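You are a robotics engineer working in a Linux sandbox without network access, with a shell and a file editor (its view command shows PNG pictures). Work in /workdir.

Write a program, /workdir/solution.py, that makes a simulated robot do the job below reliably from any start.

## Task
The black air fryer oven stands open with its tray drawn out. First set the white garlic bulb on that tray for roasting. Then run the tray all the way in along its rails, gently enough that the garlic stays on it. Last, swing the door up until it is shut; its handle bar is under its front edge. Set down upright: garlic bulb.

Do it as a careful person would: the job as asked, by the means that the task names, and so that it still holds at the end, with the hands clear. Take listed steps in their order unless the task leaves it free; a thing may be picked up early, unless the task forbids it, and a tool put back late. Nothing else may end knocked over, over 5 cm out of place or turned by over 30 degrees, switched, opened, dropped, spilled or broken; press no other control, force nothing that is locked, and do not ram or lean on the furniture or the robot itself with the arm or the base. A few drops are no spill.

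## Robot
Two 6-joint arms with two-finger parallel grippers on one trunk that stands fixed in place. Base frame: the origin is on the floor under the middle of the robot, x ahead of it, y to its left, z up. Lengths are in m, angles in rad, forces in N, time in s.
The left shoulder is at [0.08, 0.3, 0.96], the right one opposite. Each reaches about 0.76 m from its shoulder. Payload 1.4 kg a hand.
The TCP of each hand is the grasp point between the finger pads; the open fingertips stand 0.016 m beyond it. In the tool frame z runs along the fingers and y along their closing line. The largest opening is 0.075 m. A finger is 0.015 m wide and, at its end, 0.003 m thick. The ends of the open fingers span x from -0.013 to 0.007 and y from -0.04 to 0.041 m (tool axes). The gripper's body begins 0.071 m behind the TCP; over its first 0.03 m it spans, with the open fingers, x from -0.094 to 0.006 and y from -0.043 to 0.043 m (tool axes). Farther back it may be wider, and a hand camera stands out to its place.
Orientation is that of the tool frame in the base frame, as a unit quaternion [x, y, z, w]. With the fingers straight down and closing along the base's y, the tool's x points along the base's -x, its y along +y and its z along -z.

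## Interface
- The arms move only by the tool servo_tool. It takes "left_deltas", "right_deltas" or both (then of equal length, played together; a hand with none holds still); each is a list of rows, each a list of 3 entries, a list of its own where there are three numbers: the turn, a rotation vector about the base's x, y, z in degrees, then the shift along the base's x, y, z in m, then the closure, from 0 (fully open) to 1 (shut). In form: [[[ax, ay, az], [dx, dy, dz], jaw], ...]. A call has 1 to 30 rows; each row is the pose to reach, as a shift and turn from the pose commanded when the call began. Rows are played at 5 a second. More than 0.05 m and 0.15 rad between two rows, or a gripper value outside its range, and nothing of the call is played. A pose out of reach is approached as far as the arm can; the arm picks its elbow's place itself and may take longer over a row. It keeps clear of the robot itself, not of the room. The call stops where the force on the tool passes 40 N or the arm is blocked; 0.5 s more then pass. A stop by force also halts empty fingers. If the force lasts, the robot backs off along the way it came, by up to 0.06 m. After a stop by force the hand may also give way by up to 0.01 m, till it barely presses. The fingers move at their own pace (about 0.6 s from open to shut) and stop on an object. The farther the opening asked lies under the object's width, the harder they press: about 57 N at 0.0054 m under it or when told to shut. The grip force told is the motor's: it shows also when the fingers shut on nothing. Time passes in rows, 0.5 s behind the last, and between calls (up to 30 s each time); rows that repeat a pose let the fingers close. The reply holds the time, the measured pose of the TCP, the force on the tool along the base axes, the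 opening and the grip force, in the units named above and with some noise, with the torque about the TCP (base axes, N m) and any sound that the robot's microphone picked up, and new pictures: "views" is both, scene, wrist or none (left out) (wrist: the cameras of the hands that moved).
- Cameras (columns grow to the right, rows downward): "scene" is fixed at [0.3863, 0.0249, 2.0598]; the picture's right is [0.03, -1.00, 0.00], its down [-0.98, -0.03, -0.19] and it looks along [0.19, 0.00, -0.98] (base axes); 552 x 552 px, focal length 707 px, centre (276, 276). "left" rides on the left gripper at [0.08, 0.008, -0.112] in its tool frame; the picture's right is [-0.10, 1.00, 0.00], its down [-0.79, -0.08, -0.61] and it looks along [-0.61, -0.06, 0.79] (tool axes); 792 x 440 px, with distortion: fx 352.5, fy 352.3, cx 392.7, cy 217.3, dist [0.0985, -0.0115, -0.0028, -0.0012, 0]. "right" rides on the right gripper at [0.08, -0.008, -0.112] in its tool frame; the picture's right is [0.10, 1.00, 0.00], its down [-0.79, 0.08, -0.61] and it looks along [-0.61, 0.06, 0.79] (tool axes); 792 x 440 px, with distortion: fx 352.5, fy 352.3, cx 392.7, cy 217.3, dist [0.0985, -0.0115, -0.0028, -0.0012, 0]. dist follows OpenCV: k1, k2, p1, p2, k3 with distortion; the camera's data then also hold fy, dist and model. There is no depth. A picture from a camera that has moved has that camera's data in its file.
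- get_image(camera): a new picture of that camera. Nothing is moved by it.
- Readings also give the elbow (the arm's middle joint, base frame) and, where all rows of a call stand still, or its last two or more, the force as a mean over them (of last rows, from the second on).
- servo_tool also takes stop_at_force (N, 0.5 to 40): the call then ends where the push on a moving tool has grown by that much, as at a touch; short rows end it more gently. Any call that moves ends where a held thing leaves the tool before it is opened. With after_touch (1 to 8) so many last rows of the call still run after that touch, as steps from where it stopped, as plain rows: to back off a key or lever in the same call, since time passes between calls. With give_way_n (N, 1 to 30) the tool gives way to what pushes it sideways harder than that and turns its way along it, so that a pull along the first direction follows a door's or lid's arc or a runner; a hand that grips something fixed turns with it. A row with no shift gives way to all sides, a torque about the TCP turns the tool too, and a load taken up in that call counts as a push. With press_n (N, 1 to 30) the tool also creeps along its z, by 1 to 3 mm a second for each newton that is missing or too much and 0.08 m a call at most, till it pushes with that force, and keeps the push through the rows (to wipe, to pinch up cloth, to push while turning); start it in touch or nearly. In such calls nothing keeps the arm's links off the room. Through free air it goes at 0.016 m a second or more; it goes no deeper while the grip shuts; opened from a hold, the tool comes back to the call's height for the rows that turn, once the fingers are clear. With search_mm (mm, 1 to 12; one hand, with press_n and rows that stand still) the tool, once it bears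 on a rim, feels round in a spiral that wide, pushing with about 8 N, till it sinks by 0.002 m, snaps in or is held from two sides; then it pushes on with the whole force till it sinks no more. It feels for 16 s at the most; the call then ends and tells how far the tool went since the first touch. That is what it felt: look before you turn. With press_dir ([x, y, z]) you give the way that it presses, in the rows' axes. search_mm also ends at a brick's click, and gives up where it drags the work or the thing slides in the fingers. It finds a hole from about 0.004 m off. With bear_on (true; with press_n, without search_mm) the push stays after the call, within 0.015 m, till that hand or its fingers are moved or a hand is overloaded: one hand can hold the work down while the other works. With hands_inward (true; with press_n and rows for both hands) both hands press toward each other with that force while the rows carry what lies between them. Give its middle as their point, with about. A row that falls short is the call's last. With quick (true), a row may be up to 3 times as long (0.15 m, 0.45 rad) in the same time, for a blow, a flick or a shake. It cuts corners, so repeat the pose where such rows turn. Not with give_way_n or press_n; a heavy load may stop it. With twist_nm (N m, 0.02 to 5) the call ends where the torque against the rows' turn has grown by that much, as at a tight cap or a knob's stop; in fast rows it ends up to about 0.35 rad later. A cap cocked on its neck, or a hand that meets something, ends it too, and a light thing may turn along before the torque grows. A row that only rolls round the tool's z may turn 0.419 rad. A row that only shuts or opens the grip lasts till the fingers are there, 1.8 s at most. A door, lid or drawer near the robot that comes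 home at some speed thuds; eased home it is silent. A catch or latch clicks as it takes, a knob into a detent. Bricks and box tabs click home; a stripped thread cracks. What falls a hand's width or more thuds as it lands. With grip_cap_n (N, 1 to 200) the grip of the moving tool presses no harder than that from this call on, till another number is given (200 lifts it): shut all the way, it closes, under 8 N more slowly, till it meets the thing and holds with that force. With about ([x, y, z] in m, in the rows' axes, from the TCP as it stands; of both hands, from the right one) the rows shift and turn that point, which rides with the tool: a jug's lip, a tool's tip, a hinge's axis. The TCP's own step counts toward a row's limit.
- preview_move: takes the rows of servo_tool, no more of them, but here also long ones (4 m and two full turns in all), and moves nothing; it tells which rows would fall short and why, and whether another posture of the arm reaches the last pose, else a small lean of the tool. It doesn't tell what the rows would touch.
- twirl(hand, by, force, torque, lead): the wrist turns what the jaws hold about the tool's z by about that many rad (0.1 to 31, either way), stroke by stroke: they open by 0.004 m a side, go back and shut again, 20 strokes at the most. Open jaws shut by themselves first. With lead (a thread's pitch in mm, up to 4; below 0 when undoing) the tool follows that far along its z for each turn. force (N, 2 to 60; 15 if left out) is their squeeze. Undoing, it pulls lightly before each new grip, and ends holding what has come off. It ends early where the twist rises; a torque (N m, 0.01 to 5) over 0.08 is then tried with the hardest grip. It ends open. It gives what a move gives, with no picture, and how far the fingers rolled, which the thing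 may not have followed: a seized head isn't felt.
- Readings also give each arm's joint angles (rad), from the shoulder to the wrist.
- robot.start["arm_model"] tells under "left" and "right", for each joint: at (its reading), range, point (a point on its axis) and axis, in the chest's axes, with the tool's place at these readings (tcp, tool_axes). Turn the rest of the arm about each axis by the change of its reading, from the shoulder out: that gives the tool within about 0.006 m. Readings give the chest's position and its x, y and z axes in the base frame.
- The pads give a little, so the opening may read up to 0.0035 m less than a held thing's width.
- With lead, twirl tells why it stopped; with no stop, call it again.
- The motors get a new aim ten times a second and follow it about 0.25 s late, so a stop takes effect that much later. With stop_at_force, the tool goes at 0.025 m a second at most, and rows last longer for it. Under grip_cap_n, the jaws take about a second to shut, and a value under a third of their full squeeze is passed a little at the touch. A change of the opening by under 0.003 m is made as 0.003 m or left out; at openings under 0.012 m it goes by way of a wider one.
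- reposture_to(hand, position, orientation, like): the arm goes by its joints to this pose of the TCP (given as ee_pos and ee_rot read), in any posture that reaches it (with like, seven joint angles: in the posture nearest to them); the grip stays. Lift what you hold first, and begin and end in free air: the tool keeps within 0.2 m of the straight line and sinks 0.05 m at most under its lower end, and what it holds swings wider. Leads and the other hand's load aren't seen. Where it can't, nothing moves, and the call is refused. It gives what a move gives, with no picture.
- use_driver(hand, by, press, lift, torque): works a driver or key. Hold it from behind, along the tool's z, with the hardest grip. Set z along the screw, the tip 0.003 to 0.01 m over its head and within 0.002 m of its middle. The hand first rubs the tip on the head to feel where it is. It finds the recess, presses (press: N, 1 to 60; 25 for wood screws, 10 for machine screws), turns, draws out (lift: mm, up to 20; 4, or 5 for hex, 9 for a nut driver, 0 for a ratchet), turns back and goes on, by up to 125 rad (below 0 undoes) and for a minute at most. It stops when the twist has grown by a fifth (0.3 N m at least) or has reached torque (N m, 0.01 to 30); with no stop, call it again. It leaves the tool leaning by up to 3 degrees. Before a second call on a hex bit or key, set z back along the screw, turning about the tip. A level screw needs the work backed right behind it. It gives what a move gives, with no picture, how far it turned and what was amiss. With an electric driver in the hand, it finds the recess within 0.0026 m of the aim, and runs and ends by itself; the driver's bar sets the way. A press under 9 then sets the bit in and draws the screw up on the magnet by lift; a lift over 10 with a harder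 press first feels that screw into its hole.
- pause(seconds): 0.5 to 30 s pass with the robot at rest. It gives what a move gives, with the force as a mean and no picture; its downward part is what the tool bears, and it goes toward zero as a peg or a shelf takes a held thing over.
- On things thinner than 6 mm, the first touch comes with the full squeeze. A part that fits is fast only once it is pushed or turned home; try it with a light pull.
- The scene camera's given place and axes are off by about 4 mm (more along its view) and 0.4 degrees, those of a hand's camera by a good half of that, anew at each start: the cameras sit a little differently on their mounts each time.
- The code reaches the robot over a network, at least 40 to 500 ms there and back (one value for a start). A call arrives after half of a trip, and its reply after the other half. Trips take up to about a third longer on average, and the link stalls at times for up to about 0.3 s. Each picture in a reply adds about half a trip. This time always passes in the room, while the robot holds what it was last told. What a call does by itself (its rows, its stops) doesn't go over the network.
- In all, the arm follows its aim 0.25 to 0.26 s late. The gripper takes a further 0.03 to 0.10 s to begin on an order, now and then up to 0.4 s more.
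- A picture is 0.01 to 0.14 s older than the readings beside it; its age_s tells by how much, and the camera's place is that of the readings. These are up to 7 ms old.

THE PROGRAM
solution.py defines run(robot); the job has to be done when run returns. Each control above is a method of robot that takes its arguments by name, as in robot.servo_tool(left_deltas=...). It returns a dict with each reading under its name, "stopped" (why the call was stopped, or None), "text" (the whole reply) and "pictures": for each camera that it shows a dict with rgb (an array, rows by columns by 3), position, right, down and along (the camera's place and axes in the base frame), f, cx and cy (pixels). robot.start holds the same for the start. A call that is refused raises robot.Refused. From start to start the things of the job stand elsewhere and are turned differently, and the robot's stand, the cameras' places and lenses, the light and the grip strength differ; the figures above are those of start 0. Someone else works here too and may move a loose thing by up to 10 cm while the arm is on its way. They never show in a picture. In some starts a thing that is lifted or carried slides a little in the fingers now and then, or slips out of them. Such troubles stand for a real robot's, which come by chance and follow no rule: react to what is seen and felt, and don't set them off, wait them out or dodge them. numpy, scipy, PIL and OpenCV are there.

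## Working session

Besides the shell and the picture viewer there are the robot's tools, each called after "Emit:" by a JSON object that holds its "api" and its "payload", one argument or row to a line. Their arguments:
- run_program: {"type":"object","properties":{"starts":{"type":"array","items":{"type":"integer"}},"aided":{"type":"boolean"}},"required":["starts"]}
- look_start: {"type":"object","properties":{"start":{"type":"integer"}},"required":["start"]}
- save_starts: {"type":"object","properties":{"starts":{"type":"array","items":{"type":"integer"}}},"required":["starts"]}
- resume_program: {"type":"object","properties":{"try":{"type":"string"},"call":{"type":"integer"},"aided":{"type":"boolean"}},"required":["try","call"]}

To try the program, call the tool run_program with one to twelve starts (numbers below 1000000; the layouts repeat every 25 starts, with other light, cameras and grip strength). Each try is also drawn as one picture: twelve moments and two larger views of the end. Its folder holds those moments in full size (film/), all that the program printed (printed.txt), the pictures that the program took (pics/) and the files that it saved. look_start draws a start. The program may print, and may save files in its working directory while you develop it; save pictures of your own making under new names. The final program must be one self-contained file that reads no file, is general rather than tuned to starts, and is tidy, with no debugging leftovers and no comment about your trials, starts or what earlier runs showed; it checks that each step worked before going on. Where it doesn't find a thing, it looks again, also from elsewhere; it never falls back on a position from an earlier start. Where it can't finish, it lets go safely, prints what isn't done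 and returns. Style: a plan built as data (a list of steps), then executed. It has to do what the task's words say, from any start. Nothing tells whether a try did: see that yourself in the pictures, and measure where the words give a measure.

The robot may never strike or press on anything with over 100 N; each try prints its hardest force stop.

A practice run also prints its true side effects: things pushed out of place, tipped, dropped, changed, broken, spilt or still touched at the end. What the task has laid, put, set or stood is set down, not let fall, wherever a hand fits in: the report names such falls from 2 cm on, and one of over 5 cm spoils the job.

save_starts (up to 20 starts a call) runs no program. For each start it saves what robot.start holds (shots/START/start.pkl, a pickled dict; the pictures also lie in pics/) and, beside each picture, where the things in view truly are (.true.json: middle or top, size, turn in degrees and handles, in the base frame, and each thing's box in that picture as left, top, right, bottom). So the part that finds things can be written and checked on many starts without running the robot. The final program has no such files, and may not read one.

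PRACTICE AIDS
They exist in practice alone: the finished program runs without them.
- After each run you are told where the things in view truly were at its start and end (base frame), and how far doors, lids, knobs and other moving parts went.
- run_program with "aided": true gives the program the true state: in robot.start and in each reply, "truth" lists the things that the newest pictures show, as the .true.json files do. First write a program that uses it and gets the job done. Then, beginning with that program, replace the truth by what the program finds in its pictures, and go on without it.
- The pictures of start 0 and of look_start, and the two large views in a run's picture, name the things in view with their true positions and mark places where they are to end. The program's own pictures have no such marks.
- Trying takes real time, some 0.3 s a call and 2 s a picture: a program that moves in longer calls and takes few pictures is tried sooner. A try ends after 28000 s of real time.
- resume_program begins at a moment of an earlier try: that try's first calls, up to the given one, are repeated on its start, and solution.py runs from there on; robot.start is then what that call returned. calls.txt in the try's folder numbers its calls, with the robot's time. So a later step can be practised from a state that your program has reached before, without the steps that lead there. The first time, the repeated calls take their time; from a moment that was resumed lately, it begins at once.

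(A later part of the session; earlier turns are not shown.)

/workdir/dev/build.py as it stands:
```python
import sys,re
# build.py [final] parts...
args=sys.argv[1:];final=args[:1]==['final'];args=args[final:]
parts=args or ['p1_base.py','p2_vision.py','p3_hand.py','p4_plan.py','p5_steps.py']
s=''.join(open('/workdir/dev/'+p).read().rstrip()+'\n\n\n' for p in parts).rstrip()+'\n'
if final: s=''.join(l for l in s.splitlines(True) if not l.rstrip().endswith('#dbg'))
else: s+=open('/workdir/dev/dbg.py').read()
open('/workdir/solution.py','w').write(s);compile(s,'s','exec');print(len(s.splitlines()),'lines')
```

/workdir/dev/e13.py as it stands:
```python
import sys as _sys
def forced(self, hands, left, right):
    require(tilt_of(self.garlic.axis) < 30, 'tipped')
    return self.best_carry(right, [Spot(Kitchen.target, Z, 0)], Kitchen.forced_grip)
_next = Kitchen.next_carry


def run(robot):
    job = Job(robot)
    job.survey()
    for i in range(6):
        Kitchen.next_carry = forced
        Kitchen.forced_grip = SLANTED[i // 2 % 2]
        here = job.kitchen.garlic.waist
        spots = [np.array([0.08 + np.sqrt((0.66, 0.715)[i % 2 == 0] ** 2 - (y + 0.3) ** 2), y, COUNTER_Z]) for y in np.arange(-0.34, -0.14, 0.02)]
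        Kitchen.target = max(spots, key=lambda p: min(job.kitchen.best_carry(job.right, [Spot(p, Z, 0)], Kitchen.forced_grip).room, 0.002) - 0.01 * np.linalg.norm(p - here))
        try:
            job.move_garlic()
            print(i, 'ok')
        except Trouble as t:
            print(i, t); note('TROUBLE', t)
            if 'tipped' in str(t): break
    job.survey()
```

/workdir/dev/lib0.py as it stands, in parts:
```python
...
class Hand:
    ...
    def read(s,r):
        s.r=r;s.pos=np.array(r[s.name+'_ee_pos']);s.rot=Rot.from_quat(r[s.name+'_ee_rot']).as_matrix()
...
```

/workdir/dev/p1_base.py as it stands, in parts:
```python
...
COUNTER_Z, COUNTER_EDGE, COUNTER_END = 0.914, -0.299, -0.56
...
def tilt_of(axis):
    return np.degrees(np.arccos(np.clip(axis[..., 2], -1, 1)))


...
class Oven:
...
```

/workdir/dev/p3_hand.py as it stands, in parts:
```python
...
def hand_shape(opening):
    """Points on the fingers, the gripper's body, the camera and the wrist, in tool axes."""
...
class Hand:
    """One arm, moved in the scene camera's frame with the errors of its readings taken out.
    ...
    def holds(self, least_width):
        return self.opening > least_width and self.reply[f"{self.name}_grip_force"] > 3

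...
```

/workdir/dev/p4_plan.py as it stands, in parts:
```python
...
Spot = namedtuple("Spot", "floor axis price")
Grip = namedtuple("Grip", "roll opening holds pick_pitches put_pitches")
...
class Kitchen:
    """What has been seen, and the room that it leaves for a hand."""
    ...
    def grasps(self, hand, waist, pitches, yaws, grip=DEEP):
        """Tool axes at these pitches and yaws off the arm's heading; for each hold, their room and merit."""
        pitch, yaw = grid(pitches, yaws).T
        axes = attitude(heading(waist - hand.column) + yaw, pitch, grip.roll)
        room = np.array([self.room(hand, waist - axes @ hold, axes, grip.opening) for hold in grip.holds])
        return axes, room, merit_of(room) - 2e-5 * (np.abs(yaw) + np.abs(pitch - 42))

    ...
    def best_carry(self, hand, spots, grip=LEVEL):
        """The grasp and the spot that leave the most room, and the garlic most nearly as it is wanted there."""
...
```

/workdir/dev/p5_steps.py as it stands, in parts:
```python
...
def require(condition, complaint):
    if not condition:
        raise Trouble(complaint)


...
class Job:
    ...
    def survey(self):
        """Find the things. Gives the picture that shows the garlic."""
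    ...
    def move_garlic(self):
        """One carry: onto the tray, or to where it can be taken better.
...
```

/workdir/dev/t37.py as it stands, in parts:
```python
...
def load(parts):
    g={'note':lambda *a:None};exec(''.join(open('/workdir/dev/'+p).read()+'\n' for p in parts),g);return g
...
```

Emit:
{"api": "resume_program", "payload": {
  "try": "047_start23",
  "call": 13,
  "aided": true
}}

```text
start 23: the program ran to its end; ended at 256 s after 130 calls; force stops 0; side effects: none; picture: runs/048_start23/film.png
truly, at the start (base frame, m): garlic bulb middle [0.715, -0.194, 0.943], turned -52.0 degrees; air fryer oven tray top [0.745, 0.17, 0.993], turned -90.0 degrees; air fryer oven tray middle [0.745, 0.17, 0.993], slid to 0.17 (shut 0.0, open 0.17); air fryer oven door middle [0.642, 0.17, 0.948], turned to 81.8 degrees (shut 0.0, open 88.0); fruit tartlet middle [0.53, 0.4, 0.933]; snack tray middle [0.585, 0.43, 0.925], turned -176.0 degrees; hulled strawberry middle [0.703, -0.28, 0.932], turned 180.0 degrees; fruit tartlet middle [0.55, 0.5, 0.933]; fruit tartlet middle [0.6, 0.43, 0.933]; fruit tartlet middle [0.63, 0.351, 0.932]; fruit tartlet middle [0.63, 0.51, 0.933]; can drawer middle [0.744, -0.11, 0.746], slid to 0.0 (shut 0.0, open 0.432)
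truly, at the end (base frame, m): air fryer oven door middle [0.769, 0.17, 1.066], turned to 0.0 degrees (shut 0.0, open 88.0); fruit tartlet middle [0.53, 0.4, 0.933]; snack tray middle [0.585, 0.43, 0.925], turned -176.0 degrees; fruit tartlet middle [0.63, 0.35, 0.933]; fruit tartlet middle [0.6, 0.43, 0.933]; fruit tartlet middle [0.55, 0.5, 0.933]; hulled strawberry middle [0.703, -0.28, 0.932], turned 180.0 degrees; fruit tartlet middle [0.63, 0.51, 0.933]
truly, parts that move: air fryer oven tray slides from 0 (shut) to 170 (open) mm: 170 at the start, -0 to 170 on the way, 0 at the end; air fryer oven door turns from 0 (shut) to 88 (open) degrees: 81.8 at the start, -0 to 81.9 on the way, 0 at the end; can drawer slides from 0 (shut) to 432 (open) mm: 0 at the start, 0 to 0 on the way, 0 at the end; air fryer oven dial turns from 0 (shut) to 270 (open) degrees: 0 at the start, 0 to 0 on the way, 0 at the end; utensil top drawer slides from 0 (shut) to 432 (open) mm: 0 at the start, 0 to 0 on the way, 0 at the end
Done.
```

```bash
cd /workdir; sed -n 1,75p runs/048_start23/notes.txt | cut -c1-200
```

```text
[0] resumed ['stopped', 'text', 'time', 'left_ee_pos', 'left_ee_rot', 'left_wrist_force', 'left_mean force', 'left_moment', 'left_gripper_width', 'left_grip_force', 'left_joint angles', 'left_elbow', 
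    c1 r t27.8 n1 d[0. 0. 0.] j0.00 -> [ 333.1 -278.4 1033.1] F[1.2, 0.9, 2.3] w0.0749 g0.1  
[1] survey (array([770.3, 159.3, 914. ]), np.float64(-0.5)) [ 785.  -240.9  935. ] 0.676 [([0.788, -0.233, 0.943], 0)]
[1] carry right 0.005 -0.021 [  4.7  24.  -45. ] [7. 3. 9.] [-209. -270.   21.] [ 21.  24. -45.] 0.0
[1] lag right [0.  0.  0.1]
    c2 r t33.2 n14 d[363.   33.1 -33.2] j0.00 -> [ 690.3 -247.   998.5] F[-2.8, -0.3, -0.4] w0.0749 g0.1  
    c3 r t34.0 n1 d[0. 0. 0.] j0.00 -> [ 690.3 -246.9  998.4] F[-5.7, -0.9, -0.2] w0.0749 g0.1  
    c4 r t34.8 n1 d[0. 0. 0.] j0.00 -> [ 690.4 -246.9  998.4] F[-6.1, -0.9, -0.6] w0.0749 g0.1  
[4] agree 0.008934662
[4] rough [ 16.4  13.7 -11.2] 0.516
[4] level right doubt 2.679 miss [-1.6 -0.8  1.6]
[4] pick right miss [15.9 16.7 -5.3] 0.546 [  4.7  24.2 -47.3] [([0.788, -0.233, 0.943], 0)]
[4] state [-0.4 -1.1  0.9 -0.6 -1.  -2.4 -0.   0.   0.1] [-9.1 -8.9  0.7]
[4] carry! right 0.001 -0.033 [ 12.7  24.  -45. ] [7. 3. 9.] [-209. -270.   21.] [ 21.  24. -45.] 0.0
    c5 r t38.3 n7 d[ 55.9  10.4 -33.3] j0.00 -> [ 748.7 -234.2  968.3] F[-2.1, 0.5, 0.7] w0.0749 g0.0  
    c6 r t39.7 n1 d[0. 0. 0.] j0.17 -> [ 749.2 -234.2  968. ] F[-5.3, -0.1, -0.5] w0.0621 g0.1  
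    c7 r t40.5 n1 d[0. 0. 0.] j0.17 -> [ 749.2 -234.3  968.1] F[-5.6, -1.7, -0.8] w0.0621 g0.1  
    c8 r t41.3 n1 d[0. 0. 0.] j0.17 -> [ 749.2 -234.3  968.1] F[-5.2, -0.7, -0.9] w0.0621 g0.1  
[8] agree 0.008898105
[8] pick right miss [ 2.9 -2.8  2.9] 0.493 [ 12.9  23.2 -45. ] [([0.788, -0.233, 0.943], 0)]
[8] state [-0.2 -0.9  0.7 -0.6 -0.8 -2.2 -0.  -0.   0.1] [-11.5  -8.1  -1.2]
    c9 r t43.3 n5 d[ 32.1   3.6 -25.7] j0.17 -> [ 781.6 -230.3  948.4] F[-2.1, -0.1, 0.6] w0.0621 g0.1  
    c10 r t44.2 n2 d[  2.2   0.1 -10.5] j0.17 -> [ 783.8 -230.3  940.1] F[-1.1, 0.3, 1.9] w0.0621 g0.1  
    c11 r t45.2 n2 d[ 0.4  0.1 -2.3] j0.17 -> [ 784.3 -230.2  939.6] F[-5.2, 0.1, 1.7] w0.0621 g0.2  
    c12 r t46.2 n2 d[ 0.3  0.  -1.8] j0.17 -> [ 784.8 -230.   939.5] F[-0.4, 1.1, 2.7] w0.0621 g0.1  
[12] grasp [ 7.4  2.4 13.7] [ 12.8  23.2 -45. ] [  2.3  -1.  -13.1]
    c13 r t47.8 n1 d[-0. -0.  0.] j1.00 -> [ 787.4 -230.   937. ] F[9.8, 1.4, 1.1] w0.049 g16.7  
[13] gripped [ 6.2  2.1 10.4] 0.049 [ 12.6  22.2 -45.5]
    c14 r t53.2 n24 d[-225.2  133.    37.2] j1.00 -> [558.9 -98.8 950.4] F[3.7, 2.3, 0.9] w0.0486 g16.2  
    c15 r t54.0 n1 d[2.8 0.7 0.3] j1.00 -> [ 559.3 -100.2  950.3] F[-3.3, -1.3, -0.7] w0.0486 g16.6  
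    c16 r t54.8 n1 d[ 0.   0.  -3.5] j1.00 -> [559.6 -98.6 951.7] F[3.0, 1.0, 0.7] w0.0486 g16.2  
[16] down [-2.2 -0.5 13. ] [5.1 1.2 8.7] 0.049
    c17 r t55.7 n1 d[ 0.   0.  -3.5] j1.00 -> [561.4 -98.8 954.1] F[0.0, -0.1, 1.0] w0.0486 g16.6  
[17] down [-0.4 -0.7 15.5] [3.3 1.4 2.8] 0.049
    c18 r t56.5 n1 d[ 0.   0.  -3.5] j1.00 -> [561.2 -98.6 952.2] F[0.3, -0.7, 1.3] w0.0486 g16.1  
[18] down [-0.6 -0.5 13.6] [3.5 1.2 1.2] 0.049
    c19 r t57.3 n1 d[ 0.   0.  -3.5] j1.00 -> [560.4 -99.1 948.6] F[0.2, -0.1, 1.1] w0.0486 g16.8  
[19] down [-1.4 -1.  10. ] [4.3 1.7 1.3] 0.049
    c20 r t58.1 n1 d[ 0.   0.  -3.5] j1.00 -> [560.2 -98.4 945.9] F[0.4, -0.2, 1.3] w0.0486 g16.3  
[20] down [-1.6 -0.3  7.3] [4.5 1.  0.5] 0.049
    c21 r t58.9 n1 d[ 0.   0.  -3.5] j1.00 -> [560.9 -97.9 943. ] F[2.8, 1.1, 2.0] w0.0486 g16.3  
[21] down [-0.8  0.2  4.4] [ 3.8  0.5 -0.1] 0.049
    c22 r t59.7 n1 d[ 0.   0.  -3.5] j1.00 -> [560.8 -98.5 938.9] F[0.1, -0.1, 2.7] w0.0486 g15.9  
[22] down [-0.9 -0.4  0.3] [3.9 1.1 0.5] 0.049
    c23 r t60.5 n1 d[ 0.   0.  -3.5] j1.00 -> [561.7 -97.5 936.6] F[0.6, 0.3, 1.4] w0.0486 g15.8  
[23] down [-0.   0.6 -1.9] [ 3.   0.1 -0.7] 0.049
    c24 r t61.8 n1 d[ 0.   0.  -3.5] j1.00 -> [562.8 -97.2 936.3] F[0.9, -1.0, 2.0] w0.0486 g16.7  
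[24] down [ 1.1  0.9 -2.2] [ 1.9 -0.2 -3.9] 0.049
    c25 r t62.6 n1 d[ 0.   0.  -3.5] j1.00 -> [564.  -97.2 935.8] F[-0.6, -0.2, 3.1] w0.0486 g16.9  
[25] down [ 2.2  0.9 -2.7] [ 0.7 -0.2 -6.9] 0.049
    c26 r t63.4 n1 d[0.  0.  4.1] j1.00 -> [563.8 -96.8 936.2] F[0.9, 1.5, -0.2] w0.0486 g16.6  
    c27 r t64.1 n1 d[0. 0. 0.] j0.72 -> [563.8 -96.8 936.1] F[0.3, -0.1, 0.1] w0.0486 g16.9  
    c28 r t64.9 n1 d[0. 0. 0.] j0.45 -> [563.8 -96.8 936.1] F[1.5, 0.6, 0.1] w0.0486 g17.0  
    c29 r t65.9 n1 d[0. 0. 0.] j0.17 -> [565.2 -98.  938.6] F[0.6, 0.9, 0.6] w0.0614 g0.1  
[29] released [6.4 2.  7.5] [ 20.   23.2 -45.8]
    c30 r t67.9 n7 d[-54.3 -20.6  44.8] j0.17 -> [ 510.5 -117.6  973.9] F[2.3, 0.8, -0.6] w0.0618 g0.0  
    c31 r t68.9 n1 d[0. 0. 0.] j0.00 -> [ 510.3 -117.8  973.9] F[3.5, 1.5, -0.4] w0.0746 g0.1  
    c32 r t72.3 n14 d[-168.  -152.2   52.4] j0.00 -> [ 340.3 -271.7 1023.1] F[0.7, 1.5, -1.2] w0.0746 g0.0  
    c33 r t73.1 n1 d[0. 0. 0.] j0.00 -> [ 340.3 -271.7 1023.2] F[0.7, 0.4, -2.1] w0.0746 g0.0  
[33] survey (array([770.3, 159.3, 914. ]), np.float64(-0.5)) [ 564.2 -107.7  935. ] 0.688 [([0.566, -0.1, 0.943], 0)]
[33] lag right [2.2 1.5 7.1]
    c34 r t76.9 n14 d[121.7 242.6 -32.1] j0.00 -> [459.8 -29.3 996.9] F[-4.3, -6.1, -2.7] w0.0746 g0.0  
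    c35 r t77.7 n1 d[0. 0. 0.] j0.00 -> [459.7 -29.3 997. ] F[-3.5, -5.0, -2.1] w0.0746 g0.1  
    c36 r t78.5 n1 d[0. 0. 0.] j0.00 -> [459.7 -29.3 997. ] F[-2.8, -5.3, -1.6] w0.0746 g0.0  
[36] agree 0.009667581
[36] rough [ -3.6 -10.    0.9] 0.608
[36] level right doubt 2.0 miss [ 0.6 -2.4 -1.2]
[36] lag right [4.5 1.6 1.2]
    c37 r t84.8 n26 d[  45.  -157.4   -5.4] j0.00 -> [ 506.3 -184.2  985.5] F[3.7, 1.2, -0.3] w0.0746 g0.0  
    c38 r t85.5 n1 d[0. 0. 0.] j0.00 -> [ 506.2 -184.2  985.4] F[3.3, 0.4, 0.7] w0.0746 g0.0  
    c39 r t86.4 n1 d[0. 0. 0.] j0.00 -> [ 506.2 -184.2  985.4] F[4.0, 0.3, 0.1] w0.0746 g0.2  
[39] agree 0.008313813
[39] rough [-3.6 -1.1 -1.8] 0.54
[39] level right doubt 2.0 miss [ 0.2 -0.3  0.4]
[39] lies [(0, 0, 0.628), (124, 0, 0.523), (124, 10, 0.518)]
```

```bash
cd /workdir/dev; python3 build.py p1_base.py p2_vision.py p3_hand.py p4_plan.py p5_steps.py e13.py
```

```text
1453 lines
```

Emit:
{"api": "run_program", "payload": {
  "starts": [22,44,69,31],
  "aided": true
}}

```text
start 22: the program ran to its end; ended at 336 s after 193 calls; force stops 0; side effects: none; picture: runs/049_start22/film.png
truly, at the start (base frame, m): garlic bulb middle [0.707, -0.277, 0.943], turned -102.0 degrees; air fryer oven tray top [0.745, 0.17, 0.993], turned -90.0 degrees; air fryer oven tray middle [0.745, 0.17, 0.993], slid to 0.17 (shut 0.0, open 0.17); air fryer oven door middle [0.642, 0.17, 0.948], turned to 81.8 degrees (shut 0.0, open 88.0); hulled strawberry middle [0.625, -0.315, 0.932], turned -180.0 degrees; fruit tartlet middle [0.53, 0.4, 0.933]; snack tray middle [0.585, 0.43, 0.925], turned -176.0 degrees; fruit tartlet middle [0.6, 0.43, 0.933]; fruit tartlet middle [0.63, 0.351, 0.932]; can drawer middle [0.744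, -0.11, 0.746], slid to 0.0 (shut 0.0, open 0.432)
truly, at the end (base frame, m): garlic bulb middle [0.746, -0.262, 0.943], turned -108.0 degrees; air fryer oven tray top [0.745, 0.17, 0.993], turned -90.0 degrees; air fryer oven tray middle [0.745, 0.17, 0.993], slid to 0.17 (shut 0.0, open 0.17); air fryer oven door middle [0.642, 0.17, 0.948], turned to 81.8 degrees (shut 0.0, open 88.0); fruit tartlet middle [0.53, 0.4, 0.933]; hulled strawberry middle [0.625, -0.315, 0.932], turned 180.0 degrees; snack tray middle [0.585, 0.43, 0.925], turned -176.0 degrees; fruit tartlet middle [0.63, 0.351, 0.932]; fruit tartlet middle [0.6, 0.43, 0.933]
truly, parts that move: air fryer oven tray slides from 0 (shut) to 170 (open) mm: 170 at the start, 170 to 170 on the way, 170 at the end; air fryer oven door turns from 0 (shut) to 88 (open) degrees: 81.8 at the start, 81.8 to 81.8 on the way, 81.8 at the end; can drawer slides from 0 (shut) to 432 (open) mm: 0 at the start, 0 to 0 on the way, 0 at the end
0 ok
1 the fingers have no good hold of the garlic
2 ok
3 ok
4 ok
5 ok

start 44: the program ran to its end; ended at 386 s after 202 calls; force stops 0; side effects: none; picture: runs/049_start44/film.png
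truly, at the start (base frame, m): garlic bulb middle [0.745, -0.131, 0.943], turned -63.0 degrees; air fryer oven tray top [0.745, 0.17, 0.993], turned -90.0 degrees; air fryer oven tray middle [0.745, 0.17, 0.993], slid to 0.17 (shut 0.0, open 0.17); air fryer oven door middle [0.642, 0.17, 0.948], turned to 81.8 degrees (shut 0.0, open 88.0); fruit tartlet middle [0.53, 0.4, 0.933]; hulled strawberry middle [0.625, -0.198, 0.932], turned -180.0 degrees; snack tray middle [0.585, 0.43, 0.925], turned -176.0 degrees; fruit tartlet middle [0.55, 0.5, 0.933]; fruit tartlet middle [0.6, 0.43, 0.933]; fruit tartlet middle [0.63, 0.351, 0.932]; fruit tartlet middle [0.63, 0.51, 0.933]; can drawer middle [0.744, -0.11, 0.746], slid to 0.0 (shut 0.0, open 0.432)
truly, at the end (base frame, m): garlic bulb middle [0.739, -0.167, 0.943], turned -97.0 degrees; air fryer oven tray top [0.745, 0.17, 0.993], turned -90.0 degrees; air fryer oven tray middle [0.745, 0.17, 0.993], slid to 0.17 (shut 0.0, open 0.17); air fryer oven door middle [0.642, 0.17, 0.948], turned to 81.8 degrees (shut 0.0, open 88.0); fruit tartlet middle [0.53, 0.4, 0.933]; hulled strawberry middle [0.625, -0.198, 0.932], turned -180.0 degrees; snack tray middle [0.585, 0.43, 0.925], turned -176.0 degrees; fruit tartlet middle [0.63, 0.351, 0.932]; fruit tartlet middle [0.6, 0.43, 0.933]; fruit tartlet middle [0.55, 0.5, 0.933]; fruit tartlet middle [0.63, 0.51, 0.933]
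truly, parts that move: air fryer oven tray slides from 0 (shut) to 170 (open) mm: 170 at the start, 170 to 170 on the way, 170 at the end; air fryer oven door turns from 0 (shut) to 88 (open) degrees: 81.8 at the start, 81.8 to 81.8 on the way, 81.8 at the end; can drawer slides from 0 (shut) to 432 (open) mm: 0 at the start, 0 to 0 on the way, 0 at the end
0 ok
1 ok
2 ok
3 ok
4 ok
5 ok

start 69: the program ran to its end; ended at 297 s after 146 calls; force stops 0; side effects: garlic tipped; garlic bulb was let fall 3 cm into its place; picture: runs/049_start69/film.png
truly, at the start (base frame, m): garlic bulb middle [0.745, -0.131, 0.943], turned -63.0 degrees; air fryer oven tray top [0.745, 0.17, 0.993], turned -90.0 degrees; air fryer oven tray middle [0.745, 0.17, 0.993], slid to 0.17 (shut 0.0, open 0.17); air fryer oven door middle [0.642, 0.17, 0.948], turned to 81.8 degrees (shut 0.0, open 88.0); fruit tartlet middle [0.53, 0.4, 0.933]; hulled strawberry middle [0.625, -0.198, 0.932], turned -180.0 degrees; snack tray middle [0.585, 0.43, 0.925], turned -176.0 degrees; fruit tartlet middle [0.55, 0.5, 0.933]; fruit tartlet middle [0.6, 0.43, 0.933]; fruit tartlet middle [0.63, 0.351, 0.932]; fruit tartlet middle [0.63, 0.51, 0.933]; can drawer middle [0.744, -0.11, 0.746], slid to 0.0 (shut 0.0, open 0.432)
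truly, at the end (base frame, m): garlic bulb middle [0.716, -0.252, 0.931], turned 10.0 degrees; air fryer oven tray top [0.745, 0.17, 0.993], turned -90.0 degrees; air fryer oven tray middle [0.745, 0.17, 0.993], slid to 0.17 (shut 0.0, open 0.17); air fryer oven door middle [0.642, 0.17, 0.948], turned to 81.8 degrees (shut 0.0, open 88.0); fruit tartlet middle [0.53, 0.4, 0.933]; hulled strawberry middle [0.625, -0.198, 0.932], turned -180.0 degrees; snack tray middle [0.585, 0.43, 0.925], turned -176.0 degrees; fruit tartlet middle [0.63, 0.351, 0.932]; fruit tartlet middle [0.6, 0.43, 0.933]; fruit tartlet middle [0.55, 0.5, 0.933]; fruit tartlet middle [0.63, 0.51, 0.933]
truly, parts that move: air fryer oven tray slides from 0 (shut) to 170 (open) mm: 170 at the start, 170 to 170 on the way, 170 at the end; air fryer oven door turns from 0 (shut) to 88 (open) degrees: 81.8 at the start, 81.8 to 81.8 on the way, 81.8 at the end; can drawer slides from 0 (shut) to 432 (open) mm: 0 at the start, 0 to 0 on the way, 0 at the end; air fryer oven dial turns from 0 (shut) to 270 (open) degrees: 0 at the start, 0 to 0 on the way, 0 at the end
0 the garlic is not where it was
1 ok
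2 ok
3 ok
4 the garlic slipped from the fingers
5 tipped

start 31: the program ran to its end; ended at 180 s after 81 calls; force stops 0; side effects: none; picture: runs/049_start31/film.png
truly, at the start (base frame, m): garlic bulb middle [0.703, -0.177, 0.943], turned 38.0 degrees; air fryer oven tray top [0.745, 0.12, 0.993], turned -90.0 degrees; air fryer oven tray middle [0.745, 0.12, 0.993], slid to 0.17 (shut 0.0, open 0.17); air fryer oven door middle [0.642, 0.12, 0.948], turned to 81.8 degrees (shut 0.0, open 88.0); fruit tartlet middle [0.53, 0.35, 0.933]; fruit tartlet middle [0.55, 0.45, 0.933]; snack tray middle [0.585, 0.38, 0.925], turned -176.0 degrees; fruit tartlet middle [0.6, 0.38, 0.933]; fruit tartlet middle [0.63, 0.301, 0.932]; hulled strawberry middle [0.742, -0.33, 0.932], turned -180.0 degrees; fruit tartlet middle [0.63, 0.46, 0.933]; can drawer middle [0.744, -0.16, 0.746], slid to 0.0 (shut 0.0, open 0.432)
truly, at the end (base frame, m): garlic bulb middle [0.809, -0.126, 0.943], turned 41.0 degrees; air fryer oven tray top [0.745, 0.12, 0.993], turned -90.0 degrees; air fryer oven tray middle [0.745, 0.12, 0.993], slid to 0.17 (shut 0.0, open 0.17); air fryer oven door middle [0.642, 0.12, 0.948], turned to 81.8 degrees (shut 0.0, open 88.0); fruit tartlet middle [0.53, 0.35, 0.933]; fruit tartlet middle [0.55, 0.45, 0.933]; snack tray middle [0.585, 0.38, 0.925], turned -176.0 degrees; fruit tartlet middle [0.6, 0.38, 0.933]; fruit tartlet middle [0.63, 0.301, 0.932]; fruit tartlet middle [0.63, 0.46, 0.933]; hulled strawberry middle [0.742, -0.33, 0.932], turned -180.0 degrees
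truly, parts that move: air fryer oven tray slides from 0 (shut) to 170 (open) mm: 170 at the start, 170 to 170 on the way, 170 at the end; air fryer oven door turns from 0 (shut) to 88 (open) degrees: 81.8 at the start, 81.8 to 81.8 on the way, 81.8 at the end; can drawer slides from 0 (shut) to 432 (open) mm: 0 at the start, 0 to 0 on the way, 0 at the end; air fryer oven dial turns from 0 (shut) to 270 (open) degrees: 0 at the start, 0 to 0 on the way, 0 at the end
0 ok
1 the garlic is not where it was
2 the garlic is out of reach
3 the garlic is out of reach
4 the garlic is out of reach
5 the garlic is out of reach
```

```bash
cd /workdir; for s in 22 44 69 31; do echo == $s; grep -E "carry!|grasp|gripped|released|TROUBLE|survey|SETTLE|held thing" runs/049_start$s/notes.txt | sed -e 's/(array.*float64([-0-9.]*))//' | cut -c1-170; done
```

```text
== 22
[3] survey  [ 708.2 -273.7  935. ] 0.676 [([0.707, -0.277, 0.943], 0)]
[4] survey  [ 708.  -274.4  935. ] 0.683 [([0.707, -0.277, 0.943], 0)]
[7] carry! right -0.003 -0.044 [  2.3  24.  -45. ] [7. 3. 9.] [  14.  -393.8   21.4] [ 24.3  22.  -45. ] 2.0
[14] grasp [9.4 3.2 9.5] [  2.3  23.4 -45. ] [ 1.3 -1.9 -7.2]
[15] gripped [9.7 4.3 8.8] 0.044 [  2.3  23.4 -45.3]
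[25] released [13.2 -0.2 19.2] [ 24.   21.4 -44.9]
[29] survey  [ 772.3 -220.6  935. ] 0.67 [([0.771, -0.223, 0.943], 0)]
[38] carry! right -0.0 -0.032 [ 22.4  26.  -45. ] [7. 3. 9.] [ -41.3 -393.8   21. ] [-11.2  26.  -45. ] 0.0
[45] grasp [ 7.6  4.6 10.5] [ 22.3  26.2 -45. ] [-1.   2.5  4.6]
[46] gripped [17.4 15.7 13.8] 0.045 [ 21.8  23.9 -45.7]
[49] released [ 10.1  27.1 -17.8] [ 22.2  26.5 -44.9]
[51] TROUBLE the fingers have no good hold of the garlic
[53] survey  [ 760.  -217.9  935. ] 0.68 [([0.758, -0.221, 0.943], 0)]
[62] carry! right 0.001 -0.028 [ 6.7 24.  45. ] [ 7. -3.  9.] [  14.  -393.8   21.4] [-2.7 22.  45. ] 2.0
[69] grasp [ 9.  -4.1  9.6] [ 6.6 23.4 45.3] [ 1.  -0.2 -7.4]
[70] gripped [ 9.9 -3.4  9. ] 0.048 [ 6.7 23.3 45.2]
[86] released [10.   1.2 18.3] [-2.4 21.6 45. ]
[90] survey  [ 779.5 -225.9  935. ] 0.705 [([0.777, -0.228, 0.943], 0)]
[99] carry! right 0.005 -0.012 [-10.1  24.   45. ] [ 7. -3.  9.] [ -41.3 -393.8   21. ] [ 6.8 24.  45. ] 0.0
[108] grasp [ 8.1 -4.4 11.7] [-9.9 23.9 45.2] [-0.5 -4.1 -4.2]
[109] gripped [10.  -5.5 12.2] 0.044 [-9.8 23.9 45. ]
[125] released [10.7 -0.6 11.7] [ 6.6 24.2 45. ]
[129] survey  [ 741.2 -222.1  935. ] 0.7 [([0.739, -0.225, 0.943], 0)]
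[138] carry! right -0.0 -0.033 [ -9.5  24.  -45. ] [7. 3. 9.] [  17.4 -433.8   21.4] [ 12.1  22.  -45. ] 2.0
[145] grasp [8.6 3.8 9.6] [ -9.5  24.1 -45.1] [ 1.1 -3.2 -7.6]
[146] gripped [8.8 4.2 9.3] 0.049 [ -9.2  24.  -45. ]
[156] released [ 9.7  0.8 14.9] [ 12.1  21.7 -44.9]
[160] survey  [ 786.7 -262.1  935. ] 0.699 [([0.785, -0.265, 0.943], 0)]
[169] carry! right 0.001 -0.03 [ 11.  24. -45.] [7. 3. 9.] [ -37.7 -433.8   21.4] [-14.6  26.  -45. ] 2.0
[178] grasp [ 8.3  4.5 12.6] [ 11.   23.8 -45.1] [-0.8  4.1 -7.7]
[179] gripped [11.6  7.6 11.5] 0.047 [ 10.5  22.7 -45.3]
[189] released [18.7  3.4  9.5] [-14.4  25.7 -44.8]
[193] survey  [ 747.7 -259.3  935. ] 0.683 [([0.746, -0.262, 0.943], 0)]
== 44
[3] survey  [ 737.8 -143.8  935. ] 0.701 [([0.745, -0.131, 0.943], 0)]
[4] survey  [ 738.2 -143.8  935. ] 0.706 [([0.745, -0.131, 0.943], 0)]
[7] carry! right 0.0 -0.031 [ 29.  24. -45.] [7. 3. 9.] [  18.4 -315.5   21.4] [ 20.  22. -45.] 2.0
[13] grasp [7.8 3.4 9.4] [ 29.1  23.7 -45.7] [-0.3  1.2 -8. ]
[14] gripped [7.2 3.3 8.4] 0.044 [ 28.8  23.8 -45.5]
[24] released [10.6  2.9 14. ] [ 20.2  21.3 -45.2]
[28] survey  [ 782.2 -159.9  935. ] 0.713 [([0.789, -0.147, 0.943], 0)]
[37] carry! right -0.002 -0.037 [ 27.  22. -45.] [7. 3. 9.] [ -33.6 -335.9   21.4] [ 10.2  24.  -45. ] 2.0
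[45] grasp [ 7.3  2.8 11.8] [ 27.2  21.5 -45.4] [ -0.6   2.2 -12.5]
[46] gripped [ 6.3  0.7 11.4] 0.046 [ 26.9  21.8 -45.2]
[62] released [ 8.2  2.4 10.3] [ 10.2  23.3 -45.2]
[66] survey  [ 730.8 -178.   935. ] 0.69 [([0.738, -0.166, 0.943], 0)]
[75] carry! right 0.001 -0.028 [10.3 24.  45. ] [ 7. -3.  9.] [  22.3 -335.4   21.4] [ 0.4 22.  45. ] 2.0
[82] grasp [ 8.5 -3.6 10. ] [10.2 23.2 45.1] [ 1.3  2.3 -8.1]
[83] gripped [ 7.9 -3.   9.4] 0.048 [10.2 23.4 45. ]
[93] released [10.7 -2.  14.1] [ 0.8 21.8 45. ]
[97] survey  [ 784.4 -176.6  935. ] 0.678 [([0.791, -0.165, 0.943], 0)]
[106] carry! right 0.001 -0.028 [ 1.7 22.  45. ] [ 7. -3.  9.] [ -33.6 -335.9   21.4] [10.2 24.  45. ] 2.0
[113] grasp [ 7.9 -5.  10.3] [ 1.7 21.2 45.4] [  0.6  -2.1 -11.8]
[114] gripped [ 7.6 -5.3  9.4] 0.048 [ 2.  21.7 45.6]
[130] released [11.2 -2.5  8.5] [10.  23.3 45.1]
[134] survey  [ 732.4 -179.1  935. ] 0.679 [([0.74, -0.166, 0.943], 0)]
[143] carry! right 0.001 -0.028 [ 10.2  24.  -45. ] [7. 3. 9.] [  22.3 -335.4   21.4] [ 18.4  22.  -45. ] 2.0
[150] grasp [8.  4.  9.1] [  9.8  23.8 -45.3] [-0.3  0.7 -8.2]
[151] gripped [8.  4.  8.6] 0.045 [  9.8  23.8 -45.3]
[160] released [9.4 1.8 9.1] [ 18.4  21.7 -44.8]
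[164] survey  [ 783.8 -180.6  935. ] 0.697 [([0.79, -0.168, 0.943], 0)]
[173] carry! right 0.001 -0.028 [ 17.4  22.  -45. ] [7. 3. 9.] [ -33.6 -335.9   21.4] [ 10.2  24.  -45. ] 2.0
[181] grasp [9.  4.9 7.1] [ 17.1  20.2 -45.5] [ -4.8   1.5 -19.4]
[182] gripped [6.1 1.5 6.2] 0.046 [ 17.1  20.5 -45.5]
[198] released [9.8 5.4 4.4] [ 10.1  22.7 -45.2]
[202] survey  [ 732.2 -179.9  935. ] 0.694 [([0.739, -0.167, 0.943], 0)]
== 69
[3] survey  [ 742.4 -131.1  935. ] 0.659 [([0.745, -0.131, 0.943], 0)]
[4] survey  [ 742.5 -131.2  935. ] 0.662 [([0.745, -0.131, 0.943], 0)]
[7] TROUBLE the garlic is not where it was
[9] survey  [738.  -43.2 935. ] 0.722 [([0.741, -0.043, 0.943], 0)]
[18] carry! right 0.005 -0.012 [ 44.7  24.  -45. ] [7. 3. 9.] [ -45.8 -328.9   21. ] [ 11.9  24.  -45. ] 0.0
[25] grasp [7.7 2.5 9.2] [ 44.6  24.  -45.1] [ 0.5  1.1 -8.8]
[26] gripped [7.6 2.3 8.6] 0.045 [ 44.6  24.  -44.9]
[40] released [6.5 3.7 8.9] [ 11.9  23.6 -45.1]
[44] survey  [ 724.5 -160.5  935. ] 0.691 [([0.727, -0.161, 0.943], 0)]
[53] carry! right 0.004 -0.014 [19.9 24.  45. ] [ 7. -3.  9.] [  10.4 -328.9   21. ] [ 2. 24. 45.] 0.0
[60] grasp [ 6.1 -2.8  8.3] [20.  24.  44.8] [ 0.6  1.1 -5.5]
[61] gripped [ 6.5 -3.4  7.8] 0.048 [20.1 24.  44.9]
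[71] released [10.4 -3.1 11.1] [ 2.2 23.5 45.1]
[75] survey  [ 783.3 -156.4  935. ] 0.684 [([0.785, -0.157, 0.943], 0)]
[84] carry! right 0.001 -0.028 [11.2 22.  45. ] [ 7. -3.  9.] [ -41.8 -348.9   21.4] [10.2 24.  45. ] 2.0
[92] grasp [ 7.7 -3.8  8. ] [11.5 21.  45.9] [ -2.6   0.7 -19.5]
[93] gripped [ 7.3 -3.2  8.3] 0.048 [11.8 20.8 46.2]
[108] released [10.6 -2.6  8.5] [10.2 23.7 45.1]
[112] survey  [ 730.4 -176.8  935. ] 0.663 [([0.732, -0.177, 0.943], 0)]
[121] carry! right 0.002 -0.021 [ 10.4  24.  -45. ] [7. 3. 9.] [  14.1 -348.9   21. ] [ 18.4  24.  -45. ] 0.0
[128] grasp [8.7 4.  9.9] [ 10.3  23.5 -45.1] [ 1.7 -1.7 -8.4]
[129] gripped [8.8 4.2 9.9] 0.047 [ 10.3  23.4 -45.1]
    c130 r t254.7 n19 d[33.2 -2.6 32.2] j1.00 -> [ 740.6 -166.2 1006.1] F[4.3, 1.0, 0.4] w0.0166 g0.0 stopped in row 8 (right hand): the held thing left the tool; the com
[131] SETTLE [ 18.5  -5.7 -19.4]
[134] released [36.2 12.4 59.8] [ 12.9  23.  -45. ]
[136] TROUBLE the garlic slipped from the fingers
[138] survey  [ 718.1 -245.6  935. ] 0.688 [([0.716, -0.252, 0.931], 123)]
[144] TROUBLE tipped
[146] survey  [ 717.8 -245.9  935. ] 0.691 [([0.716, -0.252, 0.931], 123)]
== 31
[3] survey  [ 708.5 -176.7  935. ] 0.705 [([0.703, -0.177, 0.943], 0)]
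[4] survey  [ 708.4 -176.7  935. ] 0.703 [([0.703, -0.177, 0.943], 0)]
[7] carry! right 0.003 -0.019 [ 10.8  24.  -45. ] [7. 3. 9.] [   4.  -281.3   21. ] [ 20.  24. -45.] 0.0
[14] grasp [9.1 4.3 8.7] [ 10.7  23.9 -45.1] [-0.7 -3.5 -6.8]
[15] gripped [6.9 3.5 8.4] 0.043 [ 10.8  24.4 -44.9]
[25] released [10.5  5.4 12.5] [ 19.9  23.5 -44.8]
[29] survey  [ 772.5 -165.   935. ] 0.679 [([0.767, -0.166, 0.943], 0)]
[38] carry! right 0.005 -0.011 [ 10.7  24.  -45. ] [7. 3. 9.] [ -48.2 -301.3   21. ] [ 10.2  24.  -45. ] 0.0
[45] released [21.2  4.5 16.4] [ 10.3  27.2 -41.2]
[47] TROUBLE the garlic is not where it was
[49] survey  [ 813.4 -124.6  935. ] 0.717 [([0.809, -0.126, 0.943], 0)]
[55] TROUBLE the garlic is out of reach
[57] survey  [ 813.2 -124.6  935. ] 0.715 [([0.809, -0.126, 0.943], 0)]
[63] TROUBLE the garlic is out of reach
[65] survey  [ 813.1 -124.6  935. ] 0.718 [([0.809, -0.126, 0.943], 0)]
[71] TROUBLE the garlic is out of reach
[73] survey  [ 813.  -124.5  935. ] 0.714 [([0.809, -0.126, 0.943], 0)]
[79] TROUBLE the garlic is out of reach
[81] survey  [ 813.2 -124.5  935. ] 0.719 [([0.809, -0.126, 0.943], 0)]
```

```bash
cd /workdir/dev; cat > t40.py <<'E'
import pickle,sys,time
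def note(*a): pass
exec(''.join(open('/workdir/dev/'+p).read()+'\n' for p in ['p1_base.py','p2_vision.py','p3_hand.py','p4_plan.py']))
class R: start=pickle.load(open('../runs/033_start70/log.pkl','rb'))[0][2]
l,r=Hand(R,'left'),Hand(R,'right')
k=Kitchen(Oven(np.array([0.773,.17,COUNTER_Z])),None,[])
P=np.r_[8:30:1.0]
G=[(45,.007,.003,.009),(45,.007,.003,.012),(52,.009,.003,.011),(55,.009,.003,.011),(55,.009,.005,.011),(58,.01,.004,.011),(62,.01,.005,.011),(62,.012,.005,.011)]
print(G)
for x in np.arange(0.77,0.86,0.01):
    o=[]
    for roll,hx,hy,hz in G:
        g=Grip(roll,0.062,np.array([[hx,-hy,hz]]),P,P)
        ax,room,_=k.grasps(r,np.array([x,-0.3,0.935]),P,[-12.],g)
        i=room[0].argmax(); pos=np.array([x,-0.3,0.935])-ax[i]@g.holds[0]; S=pos+hand_shape(.062)@ax[i].T
        o.append(f"{1000*room.max():5.1f}@{P[i]:2.0f}({1000*(S[:40,2].min()-COUNTER_Z):2.0f},{1000*(S[40:,2].min()-COUNTER_Z):3.0f})")
    print(f"{x-0.08:.2f}",' '.join(o))
E
python3 t40.py; cd ..; sed -n '/^\[38\] carry!/,/^\[51\]/p' runs/049_start22/notes.txt | cut -c1-170
```

```text
[(45, 0.007, 0.003, 0.009), (45, 0.007, 0.003, 0.012), (52, 0.009, 0.003, 0.011), (55, 0.009, 0.003, 0.011), (55, 0.009, 0.005, 0.011), (58, 0.01, 0.004, 0.011), (62, 0.01, 0.005, 0.011), (62, 0.012, 0.005, 0.011)]
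0.69   4.0@24(-1,  0)   4.6@23(-0, -1)   0.5@19(-2, -4)  -0.3@17(-3, -6)   0.8@17(-2, -5)  -1.2@15(-4, -7)  -1.5@14(-7, -3)  -3.0@12(-8, -7)
0.70   4.0@24(-1,  0)   4.6@23(-0, -1)   0.5@19(-2, -4)  -0.3@17(-3, -6)   0.8@17(-2, -5)  -1.2@15(-4, -7)  -1.5@14(-7, -3)  -3.0@12(-8, -7)
0.71   4.0@24(-1,  0)   4.6@23(-0, -1)   0.5@19(-2, -4)  -0.3@17(-3, -6)   0.8@17(-2, -5)  -1.2@15(-4, -7)  -1.5@14(-7, -3)  -3.0@12(-8, -7)
0.72   1.8@23(-1, -3)   3.4@23(-0, -1)   0.5@19(-2, -4)  -0.3@17(-3, -6)   0.8@17(-2, -5)  -1.2@15(-4, -7)  -1.5@14(-7, -3)  -3.0@12(-8, -7)
0.73  -2.1@21(-1, -8)  -1.0@21(-0, -7)   0.5@19(-2, -4)  -0.3@17(-3, -6)   0.8@17(-2, -5)  -1.2@15(-4, -7)  -1.5@14(-7, -3)  -3.0@12(-8, -7)
0.74  -5.9@20(-1,-11)  -4.1@20(-0,-10)  -0.9@19(-2, -4)  -0.3@17(-3, -6)   0.8@17(-2, -5)  -1.2@15(-4, -7)  -1.5@14(-7, -3)  -3.0@12(-8, -7)
0.75 -10.4@18(-1,-16)  -9.1@19(-0,-13)  -4.2@17(-2,-10)  -2.9@16(-3, -9)  -2.3@16(-2, -7)  -1.2@15(-4, -7)  -1.5@14(-7, -3)  -3.0@12(-8, -7)
0.76 -14.1@17(-1,-19) -12.3@17(-0,-18)  -9.2@15(-2,-15)  -7.0@15(-4,-12)  -6.7@14(-3,-13)  -5.0@14(-5, -9)  -2.8@13(-8, -6)  -3.0@12(-8, -7)
0.77 -16.1@14(-1,-27) -15.8@15(-1,-24) -13.2@14(-3,-18) -11.0@13(-6,-17) -11.5@13(-5,-15)  -9.1@12(-8,-14)  -7.1@11(-10,-11)  -6.6@10(-10,-13)
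[38] carry! right -0.0 -0.032 [ 22.4  26.  -45. ] [7. 3. 9.] [ -41.3 -393.8   21. ] [-11.2  26.  -45. ] 0.0
    c39 r t74.1 n5 d[ 35.   17.1 -24.5] j0.00 -> [ 733.7 -235.2  968.5] F[-14.0, -2.4, -1.1] w0.075 g0.1  
    c40 r t75.1 n2 d[ 7.3  4.4 -9.7] j0.00 -> [ 741.4 -231.5  958.9] F[-8.0, -1.8, -0.4] w0.075 g0.0  
    c41 r t76.5 n1 d[0. 0. 0.] j0.17 -> [ 742.3 -231.4  960.6] F[-2.5, -0.9, 0.9] w0.0621 g0.1  
    c42 r t77.3 n1 d[0. 0. 0.] j0.17 -> [ 742.3 -231.3  960.6] F[-3.6, -0.8, 0.4] w0.0621 g0.0  
    c43 r t78.2 n1 d[0. 0. 0.] j0.17 -> [ 742.4 -231.2  960.6] F[-4.3, 0.0, 1.0] w0.0621 g0.0  
[43] agree 0.0041942573
[43] pick right miss [-0.1  1.2  3.4] 0.469 [ 22.5  25.3 -45.3] [([0.771, -0.223, 0.943], 0)]
[43] state [-0.4 -2.2  2.9 -3.5 -1.   0.9 -0.6  0.   0.6] [-8.2 -3.3 -6. ]
    c44 r t80.1 n4 d[ 27.2  13.  -20.1] j0.17 -> [ 768.9 -217.5  929.8] F[-8.3, -1.9, -1.1] w0.0621 g0.1  
    c45 r t81.1 n2 d[-0.9  1.2  5.8] j0.17 -> [ 771.4 -216.7  937.5] F[-4.5, -0.4, 0.2] w0.0619 g0.1  
[45] grasp [ 7.6  4.6 10.5] [ 22.3  26.2 -45. ] [-1.   2.5  4.6]
    c46 r t83.4 n1 d[-0. -0.  0.] j1.00 -> [ 774.6 -216.3  951.9] F[8.7, 0.6, 0.8] w0.0452 g16.3  
[46] gripped [17.4 15.7 13.8] 0.045 [ 21.8  23.9 -45.7]
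    c47 r t84.2 n1 d[-0.  0.  0.] j0.72 -> [ 770.1 -216.8  938.4] F[-12.1, -1.7, -0.2] w0.0452 g16.6  
    c48 r t85.1 n1 d[0. 0. 0.] j0.45 -> [ 770.  -216.8  938.4] F[-11.9, -2.0, 0.4] w0.0452 g15.9  
    c49 r t86.2 n1 d[0. 0. 0.] j0.17 -> [ 770.  -216.8  940.7] F[-14.5, -2.2, -0.3] w0.0622 g0.1  
[49] released [ 10.1  27.1 -17.8] [ 22.2  26.5 -44.9]
    c50 r t88.4 n8 d[-50.4 -24.4  39.5] j0.17 -> [ 717.7 -236.6  960.6] F[5.0, 0.9, -3.4] w0.0622 g0.1  
    c51 r t89.4 n1 d[0. 0. 0.] j0.00 -> [ 717.9 -236.6  961.3] F[-3.4, 0.3, -3.3] w0.075 g0.1  
[51] TROUBLE the fingers have no good hold of the garlic
```

```bash
cd /workdir/dev; cat > e14.py <<'E'
def forced(self, hands, left, right):
    require(tilt_of(self.garlic.axis) < 30, 'tipped')
    return self.best_carry(right, [Spot(Kitchen.target, Z, 0)], Kitchen.forced_grip)
_next = Kitchen.next_carry
STEEP = [Grip(56 * side, 0.062, np.array([[0.009, -0.005 * side, 0.011]]), np.r_[14:19:1.0], np.r_[15:19:1.0]) for side in (-1, 1)]


def run(robot):
    job = Job(robot)
    job.survey()
    for i in range(6):
        Kitchen.next_carry = forced
        Kitchen.forced_grip = STEEP[i // 2 % 2]
        here = job.kitchen.garlic.waist
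        far = np.hypot(here[0] - 0.08, here[1] + 0.3) > 0.71
        spots = [np.array([0.08 + np.sqrt((0.742, 0.68)[int(far)] ** 2 - (y + 0.3) ** 2), y, COUNTER_Z]) for y in np.arange(-0.34, -0.14, 0.02)]
        Kitchen.target = max(spots, key=lambda p: min(job.kitchen.best_carry(job.right, [Spot(p, Z, 0)], Kitchen.forced_grip).room, -0.002) - 0.01 * np.linalg.norm(p - here))
        try:
            job.move_garlic()
            print(i, 'ok')
        except Trouble as t:
            print(i, t); note('TROUBLE', t)
            if 'tipped' in str(t): break
    job.survey()
E
python3 build.py p1_base.py p2_vision.py p3_hand.py p4_plan.py p5_steps.py e14.py
```

```text
1454 lines
```

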